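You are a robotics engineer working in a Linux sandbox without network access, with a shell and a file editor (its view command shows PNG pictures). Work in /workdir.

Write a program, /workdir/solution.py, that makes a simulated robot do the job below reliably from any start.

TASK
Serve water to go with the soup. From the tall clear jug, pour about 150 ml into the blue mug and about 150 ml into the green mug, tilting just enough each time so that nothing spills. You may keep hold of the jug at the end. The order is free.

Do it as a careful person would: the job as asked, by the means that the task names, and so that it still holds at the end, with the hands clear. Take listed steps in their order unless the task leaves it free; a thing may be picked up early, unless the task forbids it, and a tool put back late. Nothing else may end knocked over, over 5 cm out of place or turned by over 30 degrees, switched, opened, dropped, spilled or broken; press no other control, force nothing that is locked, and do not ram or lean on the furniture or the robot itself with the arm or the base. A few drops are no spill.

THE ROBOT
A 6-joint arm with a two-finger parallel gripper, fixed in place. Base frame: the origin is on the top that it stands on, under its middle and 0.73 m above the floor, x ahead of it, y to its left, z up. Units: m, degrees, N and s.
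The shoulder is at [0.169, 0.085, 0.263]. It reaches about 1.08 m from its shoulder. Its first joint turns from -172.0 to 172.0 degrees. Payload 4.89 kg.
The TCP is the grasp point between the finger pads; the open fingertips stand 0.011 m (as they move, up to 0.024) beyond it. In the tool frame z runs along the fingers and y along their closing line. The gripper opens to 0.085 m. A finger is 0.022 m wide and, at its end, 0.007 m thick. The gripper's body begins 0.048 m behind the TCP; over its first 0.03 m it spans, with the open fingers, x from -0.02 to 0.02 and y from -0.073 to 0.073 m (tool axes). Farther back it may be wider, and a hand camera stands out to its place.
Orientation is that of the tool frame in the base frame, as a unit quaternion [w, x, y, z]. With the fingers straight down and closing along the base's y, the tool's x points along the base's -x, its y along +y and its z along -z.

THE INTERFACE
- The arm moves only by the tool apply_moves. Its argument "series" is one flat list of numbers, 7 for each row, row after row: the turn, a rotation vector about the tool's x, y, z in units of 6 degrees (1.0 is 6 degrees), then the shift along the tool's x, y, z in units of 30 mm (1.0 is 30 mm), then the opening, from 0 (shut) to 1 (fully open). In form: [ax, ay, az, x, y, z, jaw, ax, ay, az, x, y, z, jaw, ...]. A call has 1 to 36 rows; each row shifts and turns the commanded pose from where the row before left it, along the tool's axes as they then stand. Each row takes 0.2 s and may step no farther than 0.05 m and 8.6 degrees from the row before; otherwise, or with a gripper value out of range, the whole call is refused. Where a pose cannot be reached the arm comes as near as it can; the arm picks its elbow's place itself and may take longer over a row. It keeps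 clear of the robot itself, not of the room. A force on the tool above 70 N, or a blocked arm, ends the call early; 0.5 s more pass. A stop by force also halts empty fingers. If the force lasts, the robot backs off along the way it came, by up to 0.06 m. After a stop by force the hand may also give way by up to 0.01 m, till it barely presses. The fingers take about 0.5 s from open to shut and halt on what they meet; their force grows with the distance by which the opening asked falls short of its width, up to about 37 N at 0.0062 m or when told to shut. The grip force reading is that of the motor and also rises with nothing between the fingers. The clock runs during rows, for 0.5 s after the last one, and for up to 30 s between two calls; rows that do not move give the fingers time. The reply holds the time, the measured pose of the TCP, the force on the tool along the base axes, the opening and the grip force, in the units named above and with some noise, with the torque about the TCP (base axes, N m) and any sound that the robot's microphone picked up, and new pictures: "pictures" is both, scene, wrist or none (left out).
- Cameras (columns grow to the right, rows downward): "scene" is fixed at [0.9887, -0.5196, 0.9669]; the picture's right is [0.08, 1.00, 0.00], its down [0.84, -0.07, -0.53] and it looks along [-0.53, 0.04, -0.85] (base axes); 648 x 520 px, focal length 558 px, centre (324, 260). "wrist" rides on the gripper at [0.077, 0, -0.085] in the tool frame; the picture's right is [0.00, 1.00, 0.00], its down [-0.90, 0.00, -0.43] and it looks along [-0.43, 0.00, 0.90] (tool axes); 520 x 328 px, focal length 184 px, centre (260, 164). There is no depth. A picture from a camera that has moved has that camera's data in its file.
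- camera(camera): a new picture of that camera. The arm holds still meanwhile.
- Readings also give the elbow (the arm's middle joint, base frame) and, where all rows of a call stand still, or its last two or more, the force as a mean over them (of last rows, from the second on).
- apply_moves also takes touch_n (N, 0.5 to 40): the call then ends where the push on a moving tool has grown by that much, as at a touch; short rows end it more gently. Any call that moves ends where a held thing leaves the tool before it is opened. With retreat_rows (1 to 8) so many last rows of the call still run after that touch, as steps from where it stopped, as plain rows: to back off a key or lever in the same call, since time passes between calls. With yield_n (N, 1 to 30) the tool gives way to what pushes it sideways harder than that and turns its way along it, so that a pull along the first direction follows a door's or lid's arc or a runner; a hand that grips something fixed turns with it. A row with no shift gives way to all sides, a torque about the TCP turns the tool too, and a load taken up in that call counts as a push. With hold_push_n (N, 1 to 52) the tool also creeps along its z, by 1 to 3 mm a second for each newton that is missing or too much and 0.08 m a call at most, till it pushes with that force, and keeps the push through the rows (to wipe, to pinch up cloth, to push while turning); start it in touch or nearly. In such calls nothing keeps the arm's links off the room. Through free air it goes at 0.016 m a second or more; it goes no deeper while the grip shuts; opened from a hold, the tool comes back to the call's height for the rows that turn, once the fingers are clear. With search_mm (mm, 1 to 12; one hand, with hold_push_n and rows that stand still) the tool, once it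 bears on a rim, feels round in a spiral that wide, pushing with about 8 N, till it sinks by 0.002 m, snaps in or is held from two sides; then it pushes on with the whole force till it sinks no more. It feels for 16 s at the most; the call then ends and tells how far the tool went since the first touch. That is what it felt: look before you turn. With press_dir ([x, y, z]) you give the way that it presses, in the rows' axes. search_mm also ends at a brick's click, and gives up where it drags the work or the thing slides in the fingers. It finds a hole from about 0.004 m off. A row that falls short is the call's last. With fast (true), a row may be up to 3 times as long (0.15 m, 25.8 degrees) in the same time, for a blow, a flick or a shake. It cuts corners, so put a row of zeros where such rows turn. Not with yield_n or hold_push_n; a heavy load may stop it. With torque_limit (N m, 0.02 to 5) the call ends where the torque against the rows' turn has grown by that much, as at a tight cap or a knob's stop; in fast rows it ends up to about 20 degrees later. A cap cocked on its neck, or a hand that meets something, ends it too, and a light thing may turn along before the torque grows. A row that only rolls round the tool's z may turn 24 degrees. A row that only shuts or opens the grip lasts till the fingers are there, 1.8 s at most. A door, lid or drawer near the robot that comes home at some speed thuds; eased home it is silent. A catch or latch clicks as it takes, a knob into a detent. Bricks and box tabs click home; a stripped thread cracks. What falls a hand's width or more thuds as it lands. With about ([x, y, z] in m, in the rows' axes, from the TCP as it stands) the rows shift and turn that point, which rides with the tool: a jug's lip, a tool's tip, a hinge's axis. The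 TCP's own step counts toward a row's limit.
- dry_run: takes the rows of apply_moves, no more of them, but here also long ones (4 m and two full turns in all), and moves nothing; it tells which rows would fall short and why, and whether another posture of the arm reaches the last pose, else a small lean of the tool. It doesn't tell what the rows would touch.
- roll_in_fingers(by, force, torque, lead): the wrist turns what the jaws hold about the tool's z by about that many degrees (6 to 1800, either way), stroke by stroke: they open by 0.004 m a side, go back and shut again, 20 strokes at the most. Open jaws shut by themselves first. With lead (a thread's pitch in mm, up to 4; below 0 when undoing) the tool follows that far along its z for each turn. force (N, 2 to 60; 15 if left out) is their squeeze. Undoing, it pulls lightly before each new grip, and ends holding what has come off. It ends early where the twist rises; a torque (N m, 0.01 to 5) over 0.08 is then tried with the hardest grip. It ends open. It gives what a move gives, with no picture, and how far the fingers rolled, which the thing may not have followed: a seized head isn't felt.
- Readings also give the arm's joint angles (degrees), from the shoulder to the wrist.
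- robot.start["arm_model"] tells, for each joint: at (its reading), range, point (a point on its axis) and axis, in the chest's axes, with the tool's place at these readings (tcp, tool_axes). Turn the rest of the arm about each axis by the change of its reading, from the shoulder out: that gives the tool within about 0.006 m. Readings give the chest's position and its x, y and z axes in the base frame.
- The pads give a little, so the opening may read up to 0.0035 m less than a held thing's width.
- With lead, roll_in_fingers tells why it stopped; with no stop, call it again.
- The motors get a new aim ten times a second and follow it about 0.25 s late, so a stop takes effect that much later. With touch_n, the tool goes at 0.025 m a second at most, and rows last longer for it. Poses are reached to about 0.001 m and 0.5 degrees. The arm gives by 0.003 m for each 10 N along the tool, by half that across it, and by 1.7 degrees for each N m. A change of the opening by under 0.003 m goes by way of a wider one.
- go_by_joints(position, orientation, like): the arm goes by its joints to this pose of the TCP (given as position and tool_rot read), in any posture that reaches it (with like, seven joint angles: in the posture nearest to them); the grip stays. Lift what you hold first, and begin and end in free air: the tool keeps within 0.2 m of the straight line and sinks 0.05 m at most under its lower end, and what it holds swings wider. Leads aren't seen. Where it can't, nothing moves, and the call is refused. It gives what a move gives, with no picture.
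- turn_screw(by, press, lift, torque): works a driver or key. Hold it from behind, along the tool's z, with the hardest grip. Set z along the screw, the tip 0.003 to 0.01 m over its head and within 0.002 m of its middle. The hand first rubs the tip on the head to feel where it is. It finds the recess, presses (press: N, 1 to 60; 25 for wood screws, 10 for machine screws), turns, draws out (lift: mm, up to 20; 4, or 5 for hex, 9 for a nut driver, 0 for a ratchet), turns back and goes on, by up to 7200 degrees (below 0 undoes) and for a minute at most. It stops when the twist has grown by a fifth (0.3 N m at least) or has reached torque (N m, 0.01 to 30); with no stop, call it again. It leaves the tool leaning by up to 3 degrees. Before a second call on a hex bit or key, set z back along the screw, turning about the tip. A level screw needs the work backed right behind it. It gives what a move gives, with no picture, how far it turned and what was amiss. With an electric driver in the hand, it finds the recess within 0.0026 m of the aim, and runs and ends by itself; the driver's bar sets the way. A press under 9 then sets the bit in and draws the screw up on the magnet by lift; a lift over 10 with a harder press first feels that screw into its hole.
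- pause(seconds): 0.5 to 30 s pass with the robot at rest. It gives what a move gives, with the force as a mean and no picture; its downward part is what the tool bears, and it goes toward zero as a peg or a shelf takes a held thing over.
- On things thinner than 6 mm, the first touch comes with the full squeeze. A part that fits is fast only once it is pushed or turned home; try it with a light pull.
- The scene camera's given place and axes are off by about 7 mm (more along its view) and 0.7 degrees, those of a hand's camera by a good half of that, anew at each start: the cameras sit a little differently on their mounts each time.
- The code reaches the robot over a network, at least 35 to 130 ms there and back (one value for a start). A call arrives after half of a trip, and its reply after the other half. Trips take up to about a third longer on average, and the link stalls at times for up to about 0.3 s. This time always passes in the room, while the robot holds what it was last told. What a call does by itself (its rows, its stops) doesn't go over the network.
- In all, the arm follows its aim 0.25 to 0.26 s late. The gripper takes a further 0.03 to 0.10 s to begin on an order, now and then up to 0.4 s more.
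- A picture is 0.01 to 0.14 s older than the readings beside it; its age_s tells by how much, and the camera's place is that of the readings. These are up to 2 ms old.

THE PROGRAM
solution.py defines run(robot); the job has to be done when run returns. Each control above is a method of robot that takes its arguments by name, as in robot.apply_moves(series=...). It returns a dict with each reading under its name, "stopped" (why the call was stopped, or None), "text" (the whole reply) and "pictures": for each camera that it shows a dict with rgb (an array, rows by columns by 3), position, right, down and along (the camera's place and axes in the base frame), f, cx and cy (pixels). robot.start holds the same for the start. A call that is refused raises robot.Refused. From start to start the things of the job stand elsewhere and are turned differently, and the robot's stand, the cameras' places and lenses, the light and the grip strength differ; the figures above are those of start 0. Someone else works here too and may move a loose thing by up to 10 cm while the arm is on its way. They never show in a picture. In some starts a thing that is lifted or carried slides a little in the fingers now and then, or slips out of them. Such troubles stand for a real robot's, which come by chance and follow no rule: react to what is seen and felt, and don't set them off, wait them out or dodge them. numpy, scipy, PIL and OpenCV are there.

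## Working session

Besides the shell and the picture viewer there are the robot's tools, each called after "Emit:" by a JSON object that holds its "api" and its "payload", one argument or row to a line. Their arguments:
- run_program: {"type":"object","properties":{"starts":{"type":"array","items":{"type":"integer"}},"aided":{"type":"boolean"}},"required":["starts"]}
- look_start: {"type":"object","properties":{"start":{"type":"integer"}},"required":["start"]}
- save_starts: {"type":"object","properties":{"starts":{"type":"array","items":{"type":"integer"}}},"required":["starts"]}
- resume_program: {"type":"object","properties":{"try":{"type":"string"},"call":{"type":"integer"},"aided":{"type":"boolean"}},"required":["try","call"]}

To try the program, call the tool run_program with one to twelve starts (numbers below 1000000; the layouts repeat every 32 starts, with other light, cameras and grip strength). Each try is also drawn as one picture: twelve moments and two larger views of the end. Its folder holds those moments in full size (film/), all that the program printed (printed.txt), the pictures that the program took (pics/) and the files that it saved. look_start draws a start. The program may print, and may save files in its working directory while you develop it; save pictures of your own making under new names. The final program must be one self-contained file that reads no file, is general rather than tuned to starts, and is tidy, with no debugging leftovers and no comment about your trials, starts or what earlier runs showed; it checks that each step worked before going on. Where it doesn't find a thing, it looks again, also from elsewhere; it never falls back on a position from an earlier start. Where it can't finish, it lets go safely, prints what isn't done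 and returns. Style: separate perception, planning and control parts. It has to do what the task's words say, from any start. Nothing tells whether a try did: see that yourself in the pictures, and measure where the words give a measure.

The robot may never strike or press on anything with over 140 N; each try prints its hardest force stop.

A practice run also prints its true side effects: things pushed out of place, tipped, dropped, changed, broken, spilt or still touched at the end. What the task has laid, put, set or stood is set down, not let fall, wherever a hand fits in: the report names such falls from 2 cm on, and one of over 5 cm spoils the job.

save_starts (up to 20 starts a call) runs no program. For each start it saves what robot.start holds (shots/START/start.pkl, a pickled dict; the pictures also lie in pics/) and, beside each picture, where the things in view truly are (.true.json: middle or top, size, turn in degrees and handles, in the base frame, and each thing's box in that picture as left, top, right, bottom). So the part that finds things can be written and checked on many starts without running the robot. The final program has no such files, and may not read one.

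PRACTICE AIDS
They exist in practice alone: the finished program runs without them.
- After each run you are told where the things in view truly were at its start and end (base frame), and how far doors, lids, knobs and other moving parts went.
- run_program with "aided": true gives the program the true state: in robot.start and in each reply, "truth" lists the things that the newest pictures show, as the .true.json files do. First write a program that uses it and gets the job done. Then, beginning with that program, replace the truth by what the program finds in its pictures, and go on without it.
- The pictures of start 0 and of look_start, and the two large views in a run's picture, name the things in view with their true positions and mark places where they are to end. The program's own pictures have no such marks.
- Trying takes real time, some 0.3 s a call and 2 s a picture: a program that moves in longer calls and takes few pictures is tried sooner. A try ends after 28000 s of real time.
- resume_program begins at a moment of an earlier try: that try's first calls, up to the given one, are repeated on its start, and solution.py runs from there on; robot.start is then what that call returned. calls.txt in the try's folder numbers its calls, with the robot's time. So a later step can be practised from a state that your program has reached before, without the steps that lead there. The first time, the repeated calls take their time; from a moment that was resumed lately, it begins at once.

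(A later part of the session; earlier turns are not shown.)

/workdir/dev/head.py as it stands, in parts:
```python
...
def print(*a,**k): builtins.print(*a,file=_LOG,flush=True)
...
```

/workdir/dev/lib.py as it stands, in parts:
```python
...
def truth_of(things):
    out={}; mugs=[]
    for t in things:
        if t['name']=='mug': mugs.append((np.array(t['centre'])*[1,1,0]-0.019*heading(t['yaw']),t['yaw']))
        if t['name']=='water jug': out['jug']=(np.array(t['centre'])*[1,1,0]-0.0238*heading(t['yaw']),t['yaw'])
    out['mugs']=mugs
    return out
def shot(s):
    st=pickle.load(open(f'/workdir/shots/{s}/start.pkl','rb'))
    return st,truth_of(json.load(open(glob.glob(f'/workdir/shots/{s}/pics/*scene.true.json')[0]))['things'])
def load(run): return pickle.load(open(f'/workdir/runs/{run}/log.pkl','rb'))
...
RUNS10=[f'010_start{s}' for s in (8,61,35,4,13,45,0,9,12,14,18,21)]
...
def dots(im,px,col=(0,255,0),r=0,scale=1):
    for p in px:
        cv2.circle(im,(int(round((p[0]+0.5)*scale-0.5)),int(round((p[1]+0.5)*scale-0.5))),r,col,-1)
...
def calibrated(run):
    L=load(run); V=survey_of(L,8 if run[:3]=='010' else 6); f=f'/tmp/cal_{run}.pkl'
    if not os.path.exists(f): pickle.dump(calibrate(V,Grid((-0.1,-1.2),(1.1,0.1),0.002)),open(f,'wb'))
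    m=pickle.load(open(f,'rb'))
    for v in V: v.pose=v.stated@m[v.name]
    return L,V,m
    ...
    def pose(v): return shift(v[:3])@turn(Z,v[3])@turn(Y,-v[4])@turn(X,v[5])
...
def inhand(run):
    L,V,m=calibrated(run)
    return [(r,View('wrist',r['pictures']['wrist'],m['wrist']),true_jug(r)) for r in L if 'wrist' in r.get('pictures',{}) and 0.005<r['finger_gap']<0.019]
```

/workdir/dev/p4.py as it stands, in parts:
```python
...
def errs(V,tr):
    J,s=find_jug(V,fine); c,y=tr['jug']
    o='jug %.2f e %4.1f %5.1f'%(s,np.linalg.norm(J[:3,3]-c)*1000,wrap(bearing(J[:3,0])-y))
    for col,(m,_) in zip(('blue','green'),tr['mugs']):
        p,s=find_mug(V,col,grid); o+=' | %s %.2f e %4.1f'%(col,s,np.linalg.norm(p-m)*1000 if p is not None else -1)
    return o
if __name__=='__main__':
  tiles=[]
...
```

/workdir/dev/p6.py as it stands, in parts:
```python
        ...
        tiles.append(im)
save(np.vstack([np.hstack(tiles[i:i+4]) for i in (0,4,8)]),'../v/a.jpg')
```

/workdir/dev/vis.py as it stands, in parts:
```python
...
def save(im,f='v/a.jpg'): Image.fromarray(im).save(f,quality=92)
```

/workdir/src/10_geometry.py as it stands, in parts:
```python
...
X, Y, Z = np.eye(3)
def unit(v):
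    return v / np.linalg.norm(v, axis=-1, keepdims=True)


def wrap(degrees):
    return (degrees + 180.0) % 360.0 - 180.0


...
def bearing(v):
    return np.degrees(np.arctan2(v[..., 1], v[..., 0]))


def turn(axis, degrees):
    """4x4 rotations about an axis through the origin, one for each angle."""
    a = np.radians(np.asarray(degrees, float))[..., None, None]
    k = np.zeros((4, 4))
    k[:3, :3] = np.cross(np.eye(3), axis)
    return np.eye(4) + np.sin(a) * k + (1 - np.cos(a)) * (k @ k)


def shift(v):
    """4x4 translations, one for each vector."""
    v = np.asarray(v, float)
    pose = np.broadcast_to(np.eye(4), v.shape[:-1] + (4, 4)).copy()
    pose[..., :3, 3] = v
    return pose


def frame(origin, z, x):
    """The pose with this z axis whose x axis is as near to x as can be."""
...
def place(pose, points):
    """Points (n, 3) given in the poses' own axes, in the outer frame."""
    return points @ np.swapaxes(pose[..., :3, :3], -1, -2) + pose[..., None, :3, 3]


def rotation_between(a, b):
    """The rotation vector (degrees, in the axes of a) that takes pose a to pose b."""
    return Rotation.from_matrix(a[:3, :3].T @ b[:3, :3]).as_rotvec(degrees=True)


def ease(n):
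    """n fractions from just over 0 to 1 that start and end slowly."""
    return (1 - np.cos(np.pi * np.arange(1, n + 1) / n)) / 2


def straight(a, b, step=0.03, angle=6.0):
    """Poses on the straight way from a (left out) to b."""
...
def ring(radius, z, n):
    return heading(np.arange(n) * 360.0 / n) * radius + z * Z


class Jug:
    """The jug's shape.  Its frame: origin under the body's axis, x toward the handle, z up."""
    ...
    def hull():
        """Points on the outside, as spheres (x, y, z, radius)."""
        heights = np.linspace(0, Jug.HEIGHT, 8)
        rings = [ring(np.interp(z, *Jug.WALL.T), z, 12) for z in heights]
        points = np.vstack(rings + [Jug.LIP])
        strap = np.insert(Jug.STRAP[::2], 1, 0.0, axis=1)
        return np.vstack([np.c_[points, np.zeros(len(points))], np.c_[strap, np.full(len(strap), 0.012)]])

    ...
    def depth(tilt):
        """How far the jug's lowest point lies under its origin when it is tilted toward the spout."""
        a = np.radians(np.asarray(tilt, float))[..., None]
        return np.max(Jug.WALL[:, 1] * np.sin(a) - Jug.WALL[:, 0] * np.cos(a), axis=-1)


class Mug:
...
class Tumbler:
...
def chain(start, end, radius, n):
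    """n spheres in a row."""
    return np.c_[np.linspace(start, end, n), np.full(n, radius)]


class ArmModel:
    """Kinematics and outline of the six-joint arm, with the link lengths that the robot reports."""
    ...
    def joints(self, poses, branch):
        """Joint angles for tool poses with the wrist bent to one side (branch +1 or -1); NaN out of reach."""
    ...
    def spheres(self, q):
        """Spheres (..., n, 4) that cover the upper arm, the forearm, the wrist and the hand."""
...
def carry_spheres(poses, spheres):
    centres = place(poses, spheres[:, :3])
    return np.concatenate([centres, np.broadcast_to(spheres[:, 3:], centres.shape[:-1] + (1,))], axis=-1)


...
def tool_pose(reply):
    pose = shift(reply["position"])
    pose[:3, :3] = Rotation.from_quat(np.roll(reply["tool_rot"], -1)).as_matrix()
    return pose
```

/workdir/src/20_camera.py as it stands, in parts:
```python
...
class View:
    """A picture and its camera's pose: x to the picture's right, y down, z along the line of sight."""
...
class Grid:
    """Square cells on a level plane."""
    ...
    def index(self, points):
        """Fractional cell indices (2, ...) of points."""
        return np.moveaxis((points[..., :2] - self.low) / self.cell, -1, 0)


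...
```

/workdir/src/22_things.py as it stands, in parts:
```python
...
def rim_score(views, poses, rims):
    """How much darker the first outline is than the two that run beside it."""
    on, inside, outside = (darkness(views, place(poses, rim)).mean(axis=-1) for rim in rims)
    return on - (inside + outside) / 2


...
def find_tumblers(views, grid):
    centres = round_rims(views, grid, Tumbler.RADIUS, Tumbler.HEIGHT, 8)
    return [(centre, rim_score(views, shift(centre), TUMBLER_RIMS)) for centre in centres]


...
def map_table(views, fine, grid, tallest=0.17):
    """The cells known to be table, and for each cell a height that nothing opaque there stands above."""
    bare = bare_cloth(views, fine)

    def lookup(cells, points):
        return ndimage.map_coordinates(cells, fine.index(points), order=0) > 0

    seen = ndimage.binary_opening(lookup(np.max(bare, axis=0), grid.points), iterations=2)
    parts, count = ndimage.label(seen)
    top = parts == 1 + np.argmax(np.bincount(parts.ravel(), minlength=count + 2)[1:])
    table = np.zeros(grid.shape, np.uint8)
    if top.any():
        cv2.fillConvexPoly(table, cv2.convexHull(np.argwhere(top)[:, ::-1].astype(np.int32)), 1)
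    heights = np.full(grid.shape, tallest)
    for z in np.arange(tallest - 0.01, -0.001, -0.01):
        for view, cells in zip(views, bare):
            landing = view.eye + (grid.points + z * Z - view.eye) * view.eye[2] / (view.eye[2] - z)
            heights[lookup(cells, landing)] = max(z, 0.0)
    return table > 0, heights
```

View /workdir/v/a.jpg

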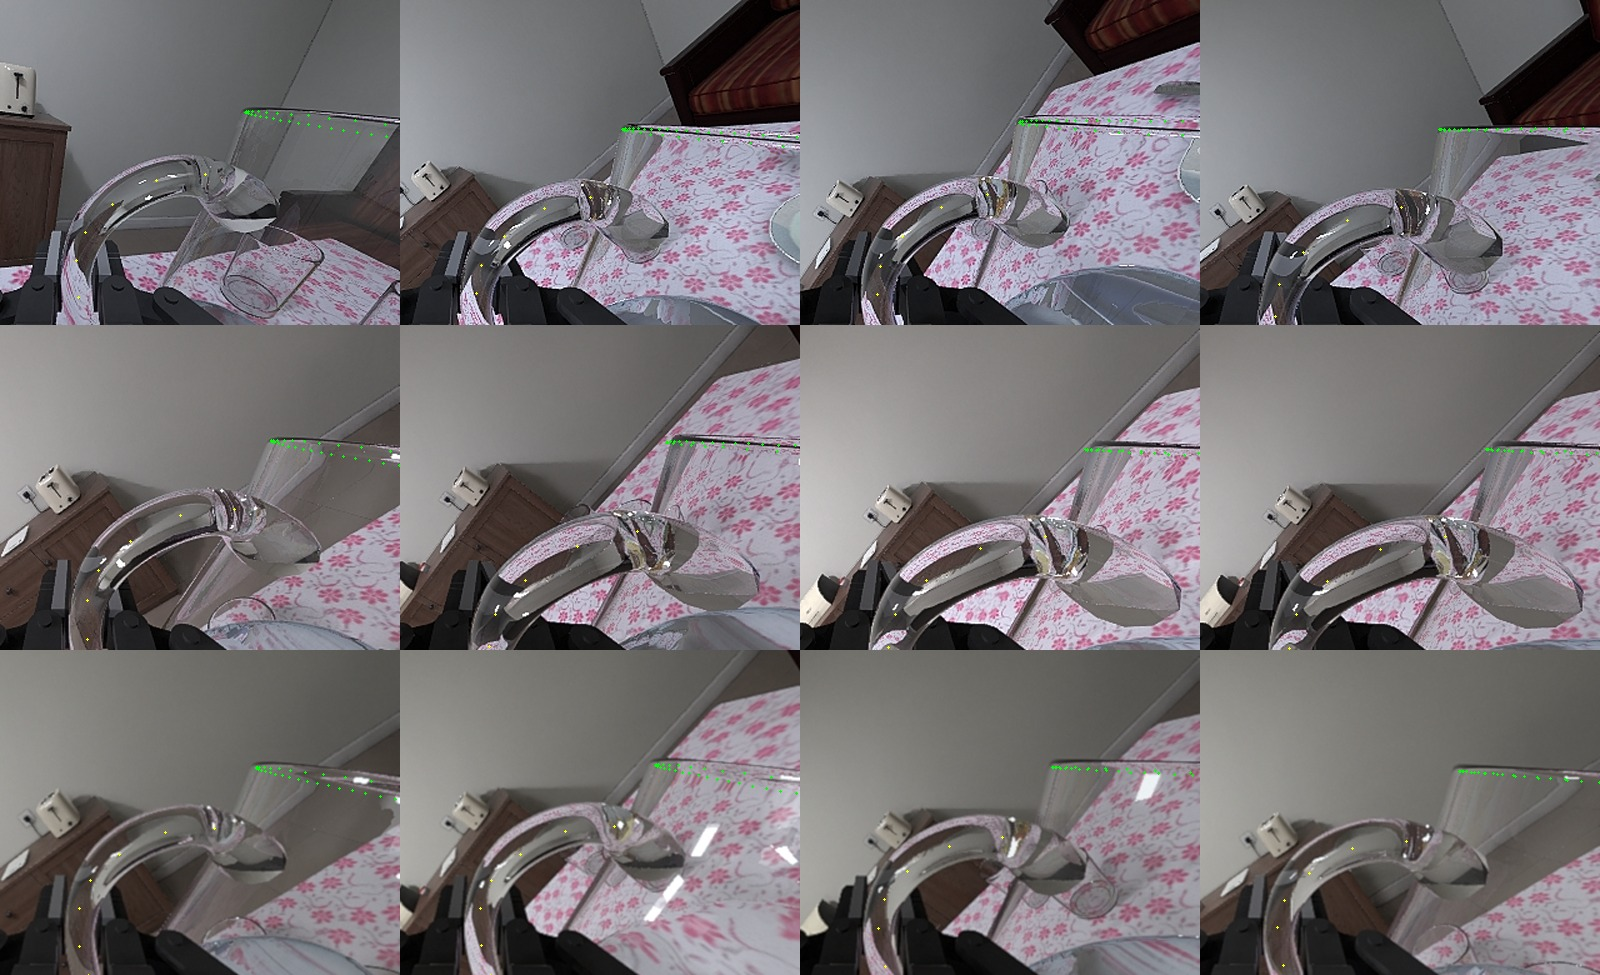

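```bash
cd /workdir/dev && cat > p7.py <<'EOF'
from lib import *
for run in ('010_start35','010_start13','010_start45','010_start4','009_start8','009_start61','009_start35','009_start3'):
    print(run); prev=None
    for r,v,J in inhand(run):
        G=np.linalg.inv(J)@tool_pose(r); b=0 if run[:3]=='010' else 15
        G0=G@np.linalg.inv(frame(np.zeros(3),-Y*np.cos(np.radians(b))-Z*np.sin(np.radians(b)),Z))
        e=Rotation.from_matrix(G0[:3,:3]).as_euler('YXZ',degrees=True)
        tilt=np.degrees(np.arccos(J[2,2])); lip=place(np.linalg.inv(G0),Jug.LIP[None])[0]
        T=np.array(r['wrist_torque']); F=14.2
        key=np.r_[G[:3,3]*1000,e]
        if prev is None or np.abs(key-prev).max()>1.8:
            print('  tilt %2.0f'%tilt,'pos',(G[:3,3]*1000).round().astype(int),'pitch,roll,yaw',e.round(1),'lip',(lip*1000).round().astype(int),'gap',r['finger_gap'],'comY %.0f'%(1000*(T@unit(J[:3,0]*[1,1,0]))/-F),'comX %.0f'%(1000*(T@J[:3,1])/F)); prev=key
EOF
python3 p7.py
```

```text
010_start35
  tilt  0 pos [102  -6 128] pitch,roll,yaw [ 8.5 -0.1 -0.3] lip [-176    5   57] gap 0.0147 comY 1 comX 23
  tilt 40 pos [103 -13 141] pitch,roll,yaw [ 3.  -2.7 -3. ] lip [-170    1   61] gap 0.0171 comY 13 comX -31
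  tilt 54 pos [104 -13 141] pitch,roll,yaw [ 0.1 -2.7 -3.1] lip [-168    0   69] gap 0.0167 comY 12 comX -8
  tilt 38 pos [103 -16 141] pitch,roll,yaw [ 0.5 -2.6 -4.2] lip [-168    0   68] gap 0.0168 comY 14 comX -36
  tilt 38 pos [104 -15 142] pitch,roll,yaw [ 1.8 -7.5 -1.9] lip [-169    1   64] gap 0.0167 comY 8 comX -33
  tilt 53 pos [104 -15 143] pitch,roll,yaw [ -0.4 -10.5  -1.4] lip [-167   -2   70] gap 0.0161 comY 6 comX -7
  tilt 38 pos [104 -15 142] pitch,roll,yaw [ 1.  -8.4 -1.7] lip [-169    1   66] gap 0.0161 comY 9 comX -33
  tilt 51 pos [103 -22 145] pitch,roll,yaw [ -2.  -10.3  -1.5] lip [-164    5   74] gap 0.0125 comY 16 comX -9
  tilt 37 pos [105 -23 145] pitch,roll,yaw [-0.2 -8.8  1.6] lip [-168   18   69] gap 0.0111 comY 21 comX -35
  tilt 37 pos [105 -24 143] pitch,roll,yaw [-0.6 -6.9  2.2] lip [-167   22   71] gap 0.0111 comY 22 comX -36
  tilt 38 pos [104 -25 142] pitch,roll,yaw [ 0.3 -3.1 -0.8] lip [-168   19   68] gap 0.0118 comY 29 comX -36
010_start13
  tilt  0 pos [102  -6 128] pitch,roll,yaw [ 8.9 -0.2  0.1] lip [-177    6   56] gap 0.0149 comY -10 comX 36
  tilt 47 pos [103  -8 130] pitch,roll,yaw [ 9.6  0.  -1.4] lip [-178    4   51] gap 0.0149 comY 4 comX -26
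  tilt 44 pos [103 -13 133] pitch,roll,yaw [ 7.1 -2.1 -1.7] lip [-175    5   57] gap 0.0165 comY 16 comX -32
  tilt 43 pos [102 -17 134] pitch,roll,yaw [ 6.1 -2.1 -4.2] lip [-174    3   58] gap 0.0171 comY 14 comX -32
  tilt 56 pos [103 -23 139] pitch,roll,yaw [ 1.9 -2.  -3.4] lip [-170   10   66] gap 0.011 comY 19 comX -5
  tilt 40 pos [104 -24 138] pitch,roll,yaw [ 2.7 -0.  -2.6] lip [-171   16   64] gap 0.0116 comY 21 comX -37
  tilt 41 pos [105 -23 139] pitch,roll,yaw [ 3.6 -4.3  0.3] lip [-173   19   61] gap 0.0112 comY 15 comX -34
  tilt 57 pos [106 -23 139] pitch,roll,yaw [ 2.6 -4.8  2.5] lip [-171   26   64] gap 0.0112 comY 14 comX -1
  tilt 40 pos [106 -25 138] pitch,roll,yaw [ 2.5 -0.4  3.2] lip [-171   34   64] gap 0.0112 comY 30 comX -38
010_start45
  tilt  0 pos [102  -6 128] pitch,roll,yaw [ 8.6 -0.2 -0.1] lip [-176    5   56] gap 0.0148 comY 2 comX 14
  tilt 48 pos [103  -6 129] pitch,roll,yaw [11.2  0.   0.1] lip [-179    6   48] gap 0.0146 comY 5 comX -24
  tilt 46 pos [103  -6 131] pitch,roll,yaw [ 8.7  0.4 -0.4] lip [-177    5   53] gap 0.0144 comY 7 comX -27
  tilt 46 pos [104  -6 131] pitch,roll,yaw [ 8.3 -4.3  5.1] lip [-176   18   54] gap 0.0143 comY 3 comX -27
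  tilt 61 pos [104  -6 132] pitch,roll,yaw [ 7.1 -6.5  5.2] lip [-175   15   57] gap 0.0144 comY 5 comX -1
  tilt 44 pos [104  -9 137] pitch,roll,yaw [ 6.7 -3.8  6.8] lip [-173   26   54] gap 0.0155 comY 5 comX -27
  tilt 57 pos [105  -8 137] pitch,roll,yaw [ 2.4 -3.9  7.2] lip [-169   25   66] gap 0.0144 comY 7 comX -1
  tilt 42 pos [105  -8 137] pitch,roll,yaw [ 4.4 -3.8  7.5] lip [-172   27   60] gap 0.0148 comY 9 comX -33
  tilt 57 pos [105  -9 137] pitch,roll,yaw [ 2.7 -1.8  7.9] lip [-169   31   65] gap 0.0146 comY 7 comX -5
  tilt 41 pos [105  -8 138] pitch,roll,yaw [ 3.7 -3.8  7.3] lip [-171   26   62] gap 0.0147 comY 5 comX -32
  tilt 41 pos [105 -11 139] pitch,roll,yaw [4.3 3.1 4.4] lip [-171   27   57] gap 0.0171 comY 12 comX -31
010_start4
  tilt  0 pos [103  -7 134] pitch,roll,yaw [ 7.8 -0.4 -0.3] lip [-176    6   53] gap 0.0151 comY -3 comX -21
  tilt 59 pos [104  -7 134] pitch,roll,yaw [ 4.7 -0.6 -0.8] lip [-173    4   62] gap 0.0143 comY 6 comX -5
  tilt 55 pos [104  -9 141] pitch,roll,yaw [ 0.8 -0.4 -1.9] lip [-168    3   67] gap 0.0143 comY 5 comX -2
  tilt 55 pos [104  -8 141] pitch,roll,yaw [ 1.1 -3.2 -2.4] lip [-169   -3   67] gap 0.0143 comY 7 comX -4
  tilt 39 pos [103 -16 141] pitch,roll,yaw [ 1.6 -2.7 -3.3] lip [-169    3   65] gap 0.0162 comY 14 comX -34
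  tilt 41 pos [104 -23 143] pitch,roll,yaw [ 4.3 -6.7 -1. ] lip [-173   14   56] gap 0.0132 comY 15 comX -30
  tilt 54 pos [105 -23 143] pitch,roll,yaw [ 0.2 -7.5  1.2] lip [-169   18   68] gap 0.011 comY 18 comX -7
  tilt 38 pos [105 -24 143] pitch,roll,yaw [ 0.4 -5.5  2.2] lip [-168   24   68] gap 0.0119 comY 18 comX -37
  tilt 54 pos [106 -23 143] pitch,roll,yaw [ 0.4 -7.8  1.9] lip [-169   20   68] gap 0.0112 comY 17 comX -4
  tilt 38 pos [104 -25 142] pitch,roll,yaw [ 0.9 -3.  -0.8] lip [-169   19   67] gap 0.0117 comY 27 comX -36
009_start8
  tilt  0 pos [102   0 127] pitch,roll,yaw [8.9 0.3 0.1] lip [-176    0   57] gap 0.0154 comY -8 comX 50
  tilt 53 pos [103   3 131] pitch,roll,yaw [ 8.8 -1.8 -1.7] lip [-177  -10   52] gap 0.0146 comY -1 comX -15
  tilt 46 pos [106  10 142] pitch,roll,yaw [ 2.1 -9.5 -8.2] lip [-167  -45   60] gap 0.0146 comY -8 comX -18
009_start61
  tilt  0 pos [102  -2 127] pitch,roll,yaw [ 8.8 -0.1 -0.2] lip [-177    2   57] gap 0.0151 comY -13 comX 30
  tilt 47 pos [104   1 137] pitch,roll,yaw [ 3.1 -2.5 -2.1] lip [-171  -10   63] gap 0.0147 comY 2 comX -19
  tilt 45 pos [104   6 142] pitch,roll,yaw [ 0.9 -6.3 -5. ] lip [-167  -28   65] gap 0.0147 comY -4 comX -22
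009_start35
  tilt  0 pos [102  -2 127] pitch,roll,yaw [8.7 0.1 0.2] lip [-176    2   57] gap 0.0151 comY -2 comX 22
  tilt 45 pos [104  -2 140] pitch,roll,yaw [ 0.6 -0.5 -0.6] lip [-168    0   68] gap 0.0149 comY 2 comX -21
  tilt 45 pos [105   4 141] pitch,roll,yaw [ 0.9 -3.8 -3.3] lip [-168  -18   66] gap 0.0149 comY -2 comX -23
009_start3
  tilt  0 pos [103  -2 128] pitch,roll,yaw [ 8.6  0.2 -0.4] lip [-176    1   56] gap 0.0151 comY -9 comX 20
  tilt 54 pos [103  -2 129] pitch,roll,yaw [10.4  0.4 -0.3] lip [-178    2   50] gap 0.0148 comY 2 comX -17
```

```bash
cd /workdir && cat > src/30_planning.py <<'EOF'


# ======================================================================================================
# Planning
# ======================================================================================================

@dataclass(frozen=True, eq=False)
class Grip:
    """A way of holding the jug's handle."""
    pose: np.ndarray        # the tool in the jug's frame
    branch: int             # the side to which the wrist is bent
    pours: bool             # firm enough to pour with
    tilt: float             # the jug's tilt while it is carried
    lift: float             # the height of its foot while it is carried
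    gap: float              # the finger gap on the handle


HOOK_POINT = np.array([0.105, 0.0, 0.140])


def hooks():
    """One finger through the loop from either side, the hand level and its camera up."""
    return [Grip(frame(HOOK_POINT, side * Y, Z) @ shift(0.005 * Z), branch, True, 44.0, 0.125, 0.015)
            for side in (-1, 1) for branch in (-1, 1)]


def pinches():
    """The top of the handle between the pads: the jug hangs just off the table, to be turned or moved."""
    return [Grip(shift((0.072 + 0.0003 * max(lean, 0), 0, 0.183)) @ turn(Y, -lean) @ frame(0 * Z, -Z, side * X)
                 @ shift(0.006 * Z), 1, False, 26.0, 0.010, 0.022)
            for lean in (0, 12, -15, 22, -30, -45) for side in (-1, 1)]


def tipped(stand, tilt, lift=0.0):
    """The jug that stood at this pose, rolled over its front edge toward the spout and raised by lift."""
    tilt, lift = np.broadcast_arrays(np.asarray(tilt, float), lift)
    ahead = Jug.FOOT * (1 - np.cos(np.radians(tilt)))
    return stand @ shift((Jug.depth(tilt) + lift)[..., None] * Z - ahead[..., None] * X) @ turn(Y, -tilt)


def roll_tilt(grip):
    """The tilt at which the jug leaves and meets the table."""
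    return min(grip.tilt, 34.0)


def raised(stand, grip, share):
    """The jug on its way up from its front edge (share 0) to where it is carried (share 1)."""
    return tipped(stand, np.interp(share, (0, 0.5), (roll_tilt(grip), grip.tilt)), share * grip.lift)


def pouring(mug, yaw, tilt):
    """The jug with its lip over the mug; the lip comes down as the jug is tilted."""
    tilt = np.asarray(tilt, float)
    drop = Jug.depth(tilt) + place(turn(Y, -tilt), Jug.LIP[None])[..., 0, 2]
    height = np.maximum(drop + np.interp(tilt, (44, 64), (0.125, 0.068)), Mug.HEIGHT + 0.03)
    return shift(mug) @ turn(Z, yaw) @ shift(0.008 * X + height[..., None] * Z) @ turn(Y, -tilt) @ shift(-Jug.LIP)


def carried(a, b, swing=None, pivot=HOOK_POINT, step=0.016, angle=3.5):
    """The jug's poses from a to b, gently: it swings about the vertical while the pivot goes straight."""
    if swing is None:
        swing = wrap(bearing(b[:3, 1]) - bearing(a[:3, 1]))
    start, end = place(a, pivot[None])[0], place(b, pivot[None])[0]
    rest = rotation_between(turn(Z, swing) @ a, b)
    rows = max(np.linalg.norm(end - start) / step, abs(swing) / angle, np.linalg.norm(rest) / 1.5)
    t = ease(int(np.pi / 2 * rows) + 4)
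    poses = shift(start + t[:, None] * (end - start))
    poses[:, :3, :3] = ((turn(Z, t * swing) @ a)[:, :3, :3]
                        @ Rotation.from_rotvec(t[:, None] * rest, degrees=True).as_matrix())
    return poses @ shift(-pivot)


class Room:
    """What stands where, as distances that spheres (x, y, z, radius) keep from it."""

    def __init__(self, world, arm):
        grid = self.grid = world.grid
        self.cylinders = [(*centre[:2], Tumbler.RADIUS + 0.003, Tumbler.HEIGHT) for centre in world.tumblers]
        for centre in world.mugs.values():
            self.cylinders += [(*centre[:2], Mug.RADIUS + 0.002, Mug.HEIGHT), (*centre[:2], Mug.REACH, 0.08)]
        self.cylinders.append((*arm.MAST, 2.0))
        levels = np.arange(32) * grid.cell
        solid = ndimage.grey_dilation(world.clutter, size=3)[..., None] > levels + 0.005
        self.field = ndimage.distance_transform_edt(~solid, sampling=grid.cell) if solid.any() else solid + 1.0
        self.plate = arm.PLATE
        self.inland = ndimage.distance_transform_edt(world.table, sampling=grid.cell)

    def distance(self, spheres):
        """The least distance from the things on the table and the robot's stand, for each set of spheres."""
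        points, radii = spheres[..., :3], spheres[..., 3]
        cells = np.concatenate([self.grid.index(points), points[None, ..., 2] / self.grid.cell])
        least = ndimage.map_coordinates(self.field, cells, order=1, mode="nearest") - self.grid.cell / 2
        for cylinder in self.cylinders:
            least = np.minimum(least, cylinder_distance(points, *cylinder))
        outside = np.maximum(self.plate[0] - points, points - self.plate[1])
        least = np.minimum(least, np.linalg.norm(np.maximum(outside, 0), axis=-1))
        return (least - radii).min(axis=-1)

    def from_edge(self, points):
        """How far the points lie inside the table's edge."""
        return ndimage.map_coordinates(self.inland, self.grid.index(points), order=1)


def cylinder_distance(points, x, y, radius, height):
    out, over = np.hypot(points[..., 0] - x, points[..., 1] - y) - radius, points[..., 2] - height
    return np.hypot(np.maximum(out, 0), np.maximum(over, 0)) + np.minimum(np.maximum(out, over), 0)


def distance_between(a, b):
    """The least distance between two sets of spheres."""
    apart = np.linalg.norm(a[..., :, None, :3] - b[..., None, :, :3], axis=-1)
    return (apart - a[..., :, None, 3] - b[..., None, :, 3]).min(axis=(-1, -2))


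@dataclass(frozen=True, eq=False)
class Move:
    """The jug is taken with this grip from where it stands and set down at another pose."""
    grip: Grip
    goal: np.ndarray
    swing: float


class Planner:
    """Chooses grips, places and headings by a cost that is 0 with room to spare and infinite without room."""
    MARGIN = 0.010
    APPROACH = 0.06
    TRAVEL_Z = 0.38
    HULL = Jug.hull()

    def __init__(self, arm, world):
        self.arm, self.world, self.room = arm, world, Room(world, arm)
        self.column = chain(arm.shoulder - 0.13 * Z, arm.shoulder, 0.075, 3)
        self._headings = {}

    # ---- costs of paths (..., poses, 4, 4) ----

    def joint_slack(self, q, straightest=18.0):
        """Degrees that are left to the joints' limits and to the postures in which the arm loses a freedom."""
        to_limits = np.minimum(q - self.arm.limits[:, 0], self.arm.limits[:, 1] - q).min(axis=-1) - 3.0
        to_straight = np.minimum(q[..., 2] - 14.0, 90.0 - straightest - np.abs(np.abs(q[..., 4]) - 90.0))
        return np.nan_to_num(np.minimum(to_limits, to_straight), nan=-1.0)

    def clearance(self, q, held=None, stand=None):
        """The room that is left round the arm and the held jug, with the jug standing at stand if it isn't held."""
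        upper, fore, wrist, hand = self.arm.spheres(q)
        limbs = np.concatenate([fore, wrist, hand], axis=-2)
        body = np.concatenate([upper, np.broadcast_to(self.column, upper.shape[:-2] + self.column.shape)], axis=-2)
        rooms = [self.room.distance(limbs), (limbs[..., 2] - limbs[..., 3]).min(axis=-1),
                 distance_between(hand, body), distance_between(wrist, self.column),
                 distance_between(hand[..., 3:, :], fore)]
        if held is not None:
            jug = carry_spheres(held, self.HULL)
            rooms += [self.room.distance(jug), distance_between(jug[..., ::3, :], np.concatenate([body, fore], -2))]
        if stand is not None:
            local = carry_spheres(np.linalg.inv(stand), limbs)
            rooms.append((cylinder_distance(local, 0, 0, 0.06, Jug.HEIGHT) - local[..., 3]).min(axis=-1))
            rooms.append(distance_between(local, self.HULL[-5:]))
        return np.min(rooms, axis=0)

    def cost(self, tools, branch, held=None, stand=None):
        q = self.arm.joints(tools, branch)
        slack = self.joint_slack(q).min(axis=-1)
        usable = (slack > 0) & ~(np.abs(np.diff(q, axis=-2)) > 150).any(axis=(-1, -2))
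        room = np.zeros(slack.shape)
        if usable.any():
            extras = [None if x is None else np.broadcast_to(x, tools.shape)[usable] for x in (held, stand)]
            room[usable] = self.clearance(q[usable], *extras).min(axis=-1) - self.MARGIN
        tight = np.maximum(1 - room / 0.025, 0) ** 2 + np.maximum(1 - slack / 18, 0) ** 2
        return np.where(room > 0, tight, np.inf)

    def carry_cost(self, jugs, grip):
        return self.cost(jugs @ grip.pose, grip.branch, held=jugs)

    # ---- taking the jug up and setting it down ----

    def ready_pose(self, stand, grip):
        """Where the open hand waits before the handle."""
        return stand @ grip.pose @ shift(-self.APPROACH * Z)

    def overhead_pose(self, stand, grip):
        """Where the hand is clear of everything, above the ready pose and a little nearer to the robot."""
        ready = self.ready_pose(stand, grip)
        inward = unit((self.arm.shoulder - ready[..., :3, 3]) * (X + Y))
        return shift((self.TRAVEL_Z - ready[..., 2:3, 3]) * Z + (0.03 if grip.pours else 0.1) * inward) @ ready

    def handling_cost(self, stands, grip):
        """For jugs standing at these poses: the cost of coming down to the handle, tipping and lifting."""
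        ready, overhead = self.ready_pose(stands, grip), self.overhead_pose(stands, grip)
        coming = np.stack([overhead + (ready - overhead) * t for t in (0, 0.5, 0.75)], axis=-3)
        entering = np.stack([overhead, ready, stands @ grip.pose], axis=-3)
        stands = stands[..., None, :, :]
        lifting = np.concatenate([tipped(stands, np.array([0, 0.5]) * roll_tilt(grip)),
                                  raised(stands, grip, np.array([0, 0.3, 0.6, 1]))], axis=-3)
        return np.max([self.cost(coming, grip.branch, stand=stands), self.cost(entering, grip.branch),
                       self.carry_cost(lifting, grip)], axis=0)

    def places(self, near, reach=0.24, step=0.03):
        """Poses round a point at which the jug stands safely, and how far each is from that point."""
        offsets = np.arange(-reach, reach + step / 2, step)
        spots = near * (X + Y) + np.array([(x, y, 0) for x in offsets for y in offsets if np.hypot(x, y) <= reach])
        feet = carry_spheres(shift(spots), chain(0.01 * Z, 0.09 * Z, 0.06, 3))
        spots = spots[(self.room.from_edge(spots) > 0.11) & (self.room.distance(feet) > 0.02)]
        stands = (shift(spots)[:, None] @ turn(Z, np.arange(0.0, 360.0, 15.0))).reshape(-1, 4, 4)
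        return stands, np.linalg.norm((stands[:, :3, 3] - near)[:, :2], axis=1)

    def set_down(self, jug, grip):
        """A place for the jug that is now carried at this pose, or None."""
        stands, far = self.places(place(jug, np.array([[0, 0, 0.06]]))[0], reach=0.45, step=0.04)
        swing = np.abs(wrap(bearing(stands[:, :3, 1]) - bearing(jug[:3, 1])))
        stands, effort = stands[swing < 80], (far / 0.5 + swing / 150)[swing < 80]
        for chunk in np.array_split(np.argsort(effort), len(effort) // 250 + 1):
            costs = effort[chunk] + 2 * self.handling_cost(stands[chunk], grip)
            for k in cheapest(costs, 5):
                if self.carry_cost(carried(jug, raised(stands[chunk[k]], grip, 1.0)), grip) < np.inf:
                    return stands[chunk[k]]
        return None

    # ---- pouring ----

    def headings(self, colour, grip):
        """The jug's headings from which this mug can be served, and their costs."""
        key = (colour, grip.branch, round(grip.pose[1, 2]))
        if key not in self._headings:
            mug, yaws = self.world.mugs[colour], np.arange(0.0, 360.0, 10.0)
            jugs = pouring(mug, yaws[:, None], np.array([grip.tilt, 54, 64, 72, 82, 92]))
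            costs = self.carry_cost(jugs, grip)
            yaws, jugs, costs = (x[costs < np.inf] for x in (yaws, jugs, costs))
            arm = np.concatenate(self.arm.spheres(self.arm.joints(jugs[:, 2] @ grip.pose, grip.branch)), axis=-2)
            sight = chain(mug + 0.05 * Z, self.world.lookout, 0.03, 30)
            self._headings[key] = yaws, costs + 0.7 * (distance_between(arm, sight) < 0)
        return self._headings[key]

    def heading_for(self, colour, jug, grip):
        """The heading for pouring into this mug, with the jug now carried at this pose, or None."""
        yaws, costs = self.headings(colour, grip)
        for k in cheapest(costs + np.abs(wrap(yaws + 90 - bearing(jug[:3, 1]))) / 200, 8):
            over = pouring(self.world.mugs[colour], yaws[k], grip.tilt)
            if self.carry_cost(carried(jug, over), grip) < np.inf:
                return yaws[k]
        return None

    def can_serve(self, stand, grip, colours):
        """Whether the jug, taken up with this grip, can be brought to these mugs in turn and set down."""
        jug = raised(stand, grip, 1.0)
        for colour in colours:
            yaw = self.heading_for(colour, jug, grip)
            if yaw is None:
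                return False
            jug = pouring(self.world.mugs[colour], yaw, grip.tilt)
        return self.carry_cost(carried(jug, raised(stand, grip, 1.0)), grip) < np.inf

    def pouring_grips(self, colours):
        """The grips with which all these mugs can be served, and what the worst of them costs."""
        rated = [(grip, max(self.headings(colour, grip)[1].min(initial=np.inf) for colour in colours))
                 for grip in hooks()]
        return [(grip, cost) for grip, cost in rated if cost < np.inf]

    def pouring_grip(self, colours):
        """A grip with which the jug can be taken as it stands and poured, or None."""
        rated = self.pouring_grips(colours)
        for k in cheapest([cost + self.handling_cost(self.world.jug, grip) for grip, cost in rated], len(rated)):
            if self.can_serve(self.world.jug, rated[k][0], colours):
                return rated[k][0]
        return None

    # ---- turning and moving the jug so that it can be taken ----

    def moves(self, goals, costs):
        """The cheapest move of the jug to one of these poses, or None."""
        jug, options = self.world.jug, []
        shorter = wrap(bearing(goals[:, :3, 0]) - bearing(jug[:3, 0]))
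        for grip in pinches() + hooks():
            taking = self.handling_cost(jug, grip)
            if taking == np.inf:
                continue
            totals = taking + costs + self.handling_cost(goals, grip)
            for k, long_way in itertools.product(cheapest(totals, 25), (0, 1)):
                swing = shorter[k] - long_way * 360 * np.sign(shorter[k])
                options.append((totals[k] + abs(swing) / 300, Move(grip, goals[k], swing)))
        for k in cheapest([total for total, _ in options], len(options)):
            move = options[k][1]
            if self.carry_cost(self.move_path(jug, move)[::2], move.grip) < np.inf:
                yield move

    def move_path(self, stand, move):
        grip = move.grip
        return carried(raised(stand, grip, 1.0), raised(move.goal, grip, 1.0), move.swing, grip.pose[:3, 3])

    def relocation(self, colours):
        """A move after which the jug can be poured, else one that brings it within easier reach, else None."""
        stands, far = self.places(self.world.jug[:3, 3])
        reach = np.linalg.norm((stands[:, :3, 3] - self.arm.shoulder)[:, :2], axis=1)
        for grip, cost in sorted(self.pouring_grips(colours), key=lambda rated: rated[1]):
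            costs = 2 * self.handling_cost(stands, grip) + far / 0.4
            best = cheapest(costs, 300)
            for move in itertools.islice(self.moves(stands[best], costs[best]), 10):
                if self.can_serve(move.goal, grip, colours):
                    return move
        costs = np.abs(reach - 0.7) / 0.05 + np.where(far < 0.05, np.inf, 0)
        best = cheapest(costs, 600)
        return next(self.moves(stands[best], costs[best]), None)


def cheapest(costs, count):
    """The indices of the lowest finite costs, the lowest first."""
    costs = np.asarray(costs, float)
    order = np.argsort(costs)[:count]
    return order[costs[order] < np.inf]
EOF
cat > src/24_world.py <<'EOF'


@dataclass
class World:
    """What has been found on the table."""
    grid: Grid
    table: np.ndarray       # the cells that are table
    clutter: np.ndarray     # for each cell the height of things other than those below
    jug: np.ndarray         # its pose while it stands
    mugs: dict              # colour: the middle of its foot
    tumblers: list
    lookout: np.ndarray     # where the fixed camera is


def clutter_of(grid, table, heights, known):
    """The heights without the known things (centre, radius), carried on beyond the part of the table in view."""
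    heights = heights.copy()
    for centre, radius in known:
        heights[np.linalg.norm(grid.points - centre, axis=-1) < radius] = 0
    beside_stand = np.all((grid.points > ArmModel.PLATE[0] - 0.04) & (grid.points < ArmModel.PLATE[1] + 0.04), axis=-1)
    heights[beside_stand] = 0
    heights = ndimage.grey_opening(heights, size=3)
    inner = ndimage.binary_erosion(table, iterations=3)
    return heights[tuple(ndimage.distance_transform_edt(~inner, return_distances=False, return_indices=True))]
EOF
python3 - <<'EOF'
s=open('/workdir/src/22_things.py').read()
s=s.replace("seen = ndimage.binary_opening(lookup(np.max(bare, axis=0), grid.points), iterations=2)","seen = ndimage.binary_opening(lookup(np.sum(bare, axis=0) // 3, grid.points), iterations=1)")
open('/workdir/src/22_things.py','w').write(s)
EOF
cd dev && cat > q1.py <<'EOF'
from lib import *
fine=Grid((-0.3,-1.3),(1.15,0.15),0.002); grid=Grid((-0.3,-1.3),(1.15,0.15),0.01)
def world_of(run):
    L,V,m=calibrated(run); tr=truth_of(L[0]['truth']); table,h=map_table(V,fine,grid)
    tb=[c for c,s in find_tumblers(V,fine) if s>0.17]; J=shift(tr['jug'][0])@turn(Z,tr['jug'][1]); mugs=dict(zip(('blue','green'),[m for m,_ in tr['mugs']]))
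    known=[(c,0.10) for c in mugs.values()]+[(c,0.075) for c in tb]+[(J[:3,3],0.10),(place(J,0.08*X[None])[0],0.06)]
    return World(grid,table,clutter_of(grid,table,h,known),J,mugs,tb,[v for v in V if v.name=='scene'][0].eye)
if __name__=='__main__':
    W={run:world_of(run) for run in RUNS10}; pickle.dump(W,open('/tmp/worlds.pkl','wb')); tiles=[]
    for run,w in W.items():
        im=cv2.applyColorMap((w.clutter/0.17*255).astype(np.uint8),cv2.COLORMAP_VIRIDIS)[...,::-1].copy(); im[~w.table]//=2
        im=cv2.resize(im,None,fx=2,fy=2,interpolation=0)
        for c in list(w.mugs.values())+w.tumblers+[w.jug[:3,3]]: dots(im,grid.index(c+ring(0.04,0,30)).T[:,::-1],(255,0,0),0,2)
        tiles.append(im); print(run,np.round(w.tumblers,2)[:,:2].tolist())
    save(np.vstack([np.hstack(tiles[i:i+4]) for i in (0,4,8)]),'../v/a.jpg')
EOF
python3 q1.py
```

```text
010_start8 [[0.51, -0.86], [0.39, -0.81]]
010_start61 [[0.46, -0.81], [0.58, -0.86]]
010_start35 [[0.46, -0.81], [0.58, -0.86]]
010_start4 [[0.46, -0.88], [0.58, -0.93]]
010_start13 [[0.46, -0.81], [0.58, -0.86]]
010_start45 [[0.46, -0.81], [0.58, -0.86]]
010_start0 [[0.46, -0.81], [0.58, -0.86]]
010_start9 [[0.46, -0.81], [0.58, -0.86]]
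010_start12 [[0.43, -0.85], [0.55, -0.9]]
010_start14 [[0.46, -0.88], [0.58, -0.93]]
010_start18 [[0.43, -0.85], [0.55, -0.9]]
010_start21 [[0.43, -0.78], [0.55, -0.83]]
```

View /workdir/v/a.jpg

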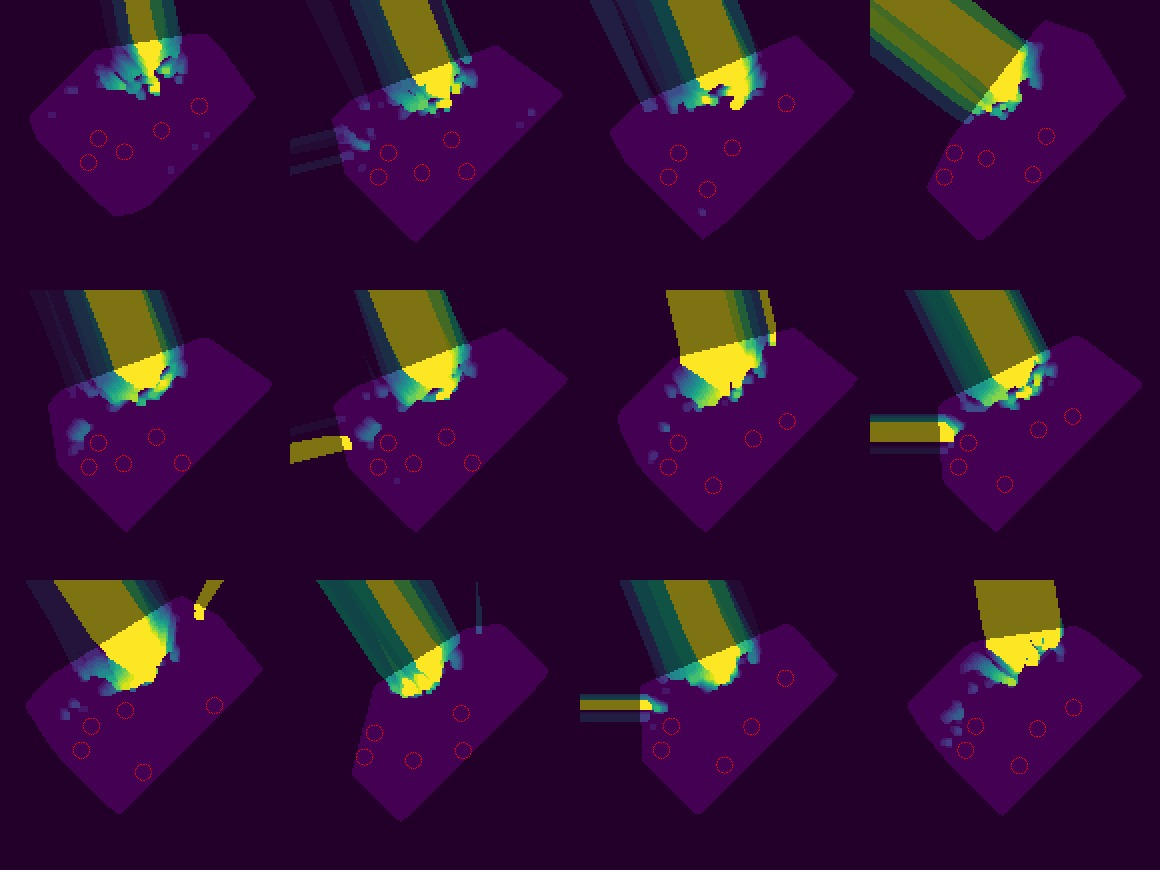

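```bash
cd /workdir/dev && cat > q2.py <<'EOF'
from lib import *
from p4 import errs,fine,grid
W=pickle.load(open('/tmp/worlds.pkl','rb')); ref=W['010_start35']; out={}
for s in range(40):
    st,tr=shot(s); V=[View('scene',st['pictures']['scene'])]
    offs=[np.array([i,j,0])*0.03536 for i in range(-4,3) for j in range(-4,3)]
    E=lambda o: sum(max(rim_score(V,shift(c+o+np.array([a,b,0])),TUMBLER_RIMS) for a in np.arange(-0.015,0.016,0.003) for b in np.arange(-0.015,0.016,0.003)) for c in ref.tumblers)
    if s<32:
        o=max(offs,key=E); k=np.round(o[:2]/0.01).astype(int)
        out[s]=World(grid,np.roll(ref.table,k,(0,1)),ndimage.shift(ref.clutter,k,order=0,mode='nearest'),shift(tr['jug'][0])@turn(Z,tr['jug'][1]),dict(zip(('blue','green'),[m for m,_ in tr['mugs']])),[c+o for c in ref.tumblers],V[0].eye)
    print(s,errs(V,tr),k)
pickle.dump(out,open('/tmp/w32.pkl','wb'))
EOF
sed -i 's/^W=pickle/import __main__; __main__.World=World; __main__.Grid=Grid\nW=pickle/' q2.py; python3 q2.py
```

```text
0 jug 0.76 e  4.4   0.9 | blue 0.77 e  6.2 | green 0.59 e  6.5 [0 0]
1 jug 0.65 e 14.5  -0.4 | blue 0.64 e 11.8 | green 0.69 e 16.6 [ 4 -7]
2 jug 0.64 e  8.7   0.4 | blue 0.77 e 20.6 | green 0.68 e 25.4 [-4 -4]
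3 jug 0.63 e 14.0   0.8 | blue 0.86 e  9.4 | green 0.75 e 10.8 [0 0]
4 jug 0.75 e 10.9   0.4 | blue 0.73 e 12.0 | green 0.52 e  5.4 [0 7]
5 jug 0.67 e  1.2   0.5 | blue 0.80 e  6.5 | green 0.75 e  9.1 [-4  4]
6 jug 0.69 e  7.6  -0.1 | blue 0.77 e  3.2 | green 0.72 e  2.1 [-14   0]
7 jug 0.72 e 21.5  -1.1 | blue 0.71 e 22.2 | green 0.63 e 20.4 [ 7 -4]
8 jug 0.44 e 20.4   4.5 | blue 0.79 e 12.5 | green 0.75 e  6.8 [-7  4]
9 jug 0.65 e  2.9   0.6 | blue 0.63 e  3.4 | green 0.62 e  4.8 [7 7]
10 jug 0.77 e  5.3   0.5 | blue 0.61 e  6.6 | green 0.65 e  4.9 [0 0]
11 jug 0.35 e 20.2   3.2 | blue 0.76 e 14.0 | green 0.67 e 15.5 [0 4]
12 jug 0.65 e  7.9  -0.5 | blue 0.74 e  8.8 | green 0.65 e 14.5 [-4 -4]
13 jug 0.63 e 22.9  -0.5 | blue 0.68 e 26.7 | green 0.55 e 28.9 [-4  0]
14 jug 0.72 e 10.7   0.3 | blue 0.66 e 16.4 | green 0.55 e 16.3 [4 7]
15 jug 0.73 e  1.9  -1.4 | blue 0.62 e  7.4 | green 0.56 e  3.1 [0 0]
16 jug 0.72 e  3.3  -2.1 | blue 0.38 e 18.0 | green 0.71 e  6.8 [-4  4]
17 jug 0.63 e 14.6  -0.9 | blue 0.69 e 17.9 | green 0.68 e 20.9 [ 0 -4]
18 jug 0.38 e 14.3  -1.6 | blue 0.70 e  9.2 | green 0.57 e  7.5 [-14   7]
19 jug 0.38 e  4.9   0.9 | blue 0.78 e  7.4 | green 0.63 e 10.3 [0 0]
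20 jug 0.67 e  6.6  -1.5 | blue 0.23 e 17.7 | green 0.57 e  4.3 [-14   4]
21 jug 0.58 e 14.5  -0.4 | blue 0.73 e 13.5 | green 0.62 e 12.3 [-4  4]
22 jug 0.73 e 13.2  -0.4 | blue 0.62 e 17.0 | green 0.67 e 20.7 [-4  4]
23 jug 0.71 e 10.6  -0.1 | blue 0.68 e 11.0 | green 0.72 e 13.4 [0 7]
24 jug 0.63 e  5.3   0.6 | blue 0.65 e 11.3 | green 0.69 e 16.3 [-14   7]
25 jug 0.68 e  2.9   0.2 | blue 0.75 e 11.1 | green 0.71 e 12.2 [0 0]
26 jug 0.67 e 18.0  -0.6 | blue 0.63 e 20.4 | green 0.62 e 15.7 [0 7]
27 jug 0.72 e  8.8   1.7 | blue 0.66 e  9.3 | green 0.70 e 14.9 [ 4 -4]
28 jug 0.68 e  4.8   0.2 | blue 0.68 e  2.7 | green 0.70 e 10.2 [-4  4]
29 jug 0.68 e 12.4   0.2 | blue 0.60 e 13.4 | green 0.59 e 15.1 [-14   7]
30 jug 0.75 e  2.2   0.1 | blue 0.79 e  2.2 | green 0.77 e  1.7 [0 0]
31 jug 0.67 e  4.8   0.5 | blue 0.76 e  7.8 | green 0.68 e  8.4 [0 0]
32 jug 0.64 e  5.1   0.7 | blue 0.60 e  2.5 | green 0.67 e  6.8 [0 0]
33 jug 0.61 e 22.4  -0.1 | blue 0.74 e 19.3 | green 0.72 e 17.5 [0 0]
34 jug 0.60 e 15.5   1.7 | blue 0.86 e 18.0 | green 0.73 e 19.5 [0 0]
35 jug 0.70 e 11.5  -0.3 | blue 0.69 e 18.5 | green 0.65 e 15.3 [0 0]
36 jug 0.78 e  9.1   0.6 | blue 0.73 e  6.3 | green 0.52 e  8.5 [0 0]
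37 jug 0.63 e  9.9  -1.1 | blue 0.70 e 12.2 | green 0.81 e 12.9 [0 0]
38 jug 0.40 e 15.3 -58.4 | blue 0.68 e  5.7 | green 0.60 e  5.9 [0 0]
39 jug 0.79 e  9.6   1.1 | blue 0.73 e 13.4 | green 0.71 e 18.4 [0 0]
```

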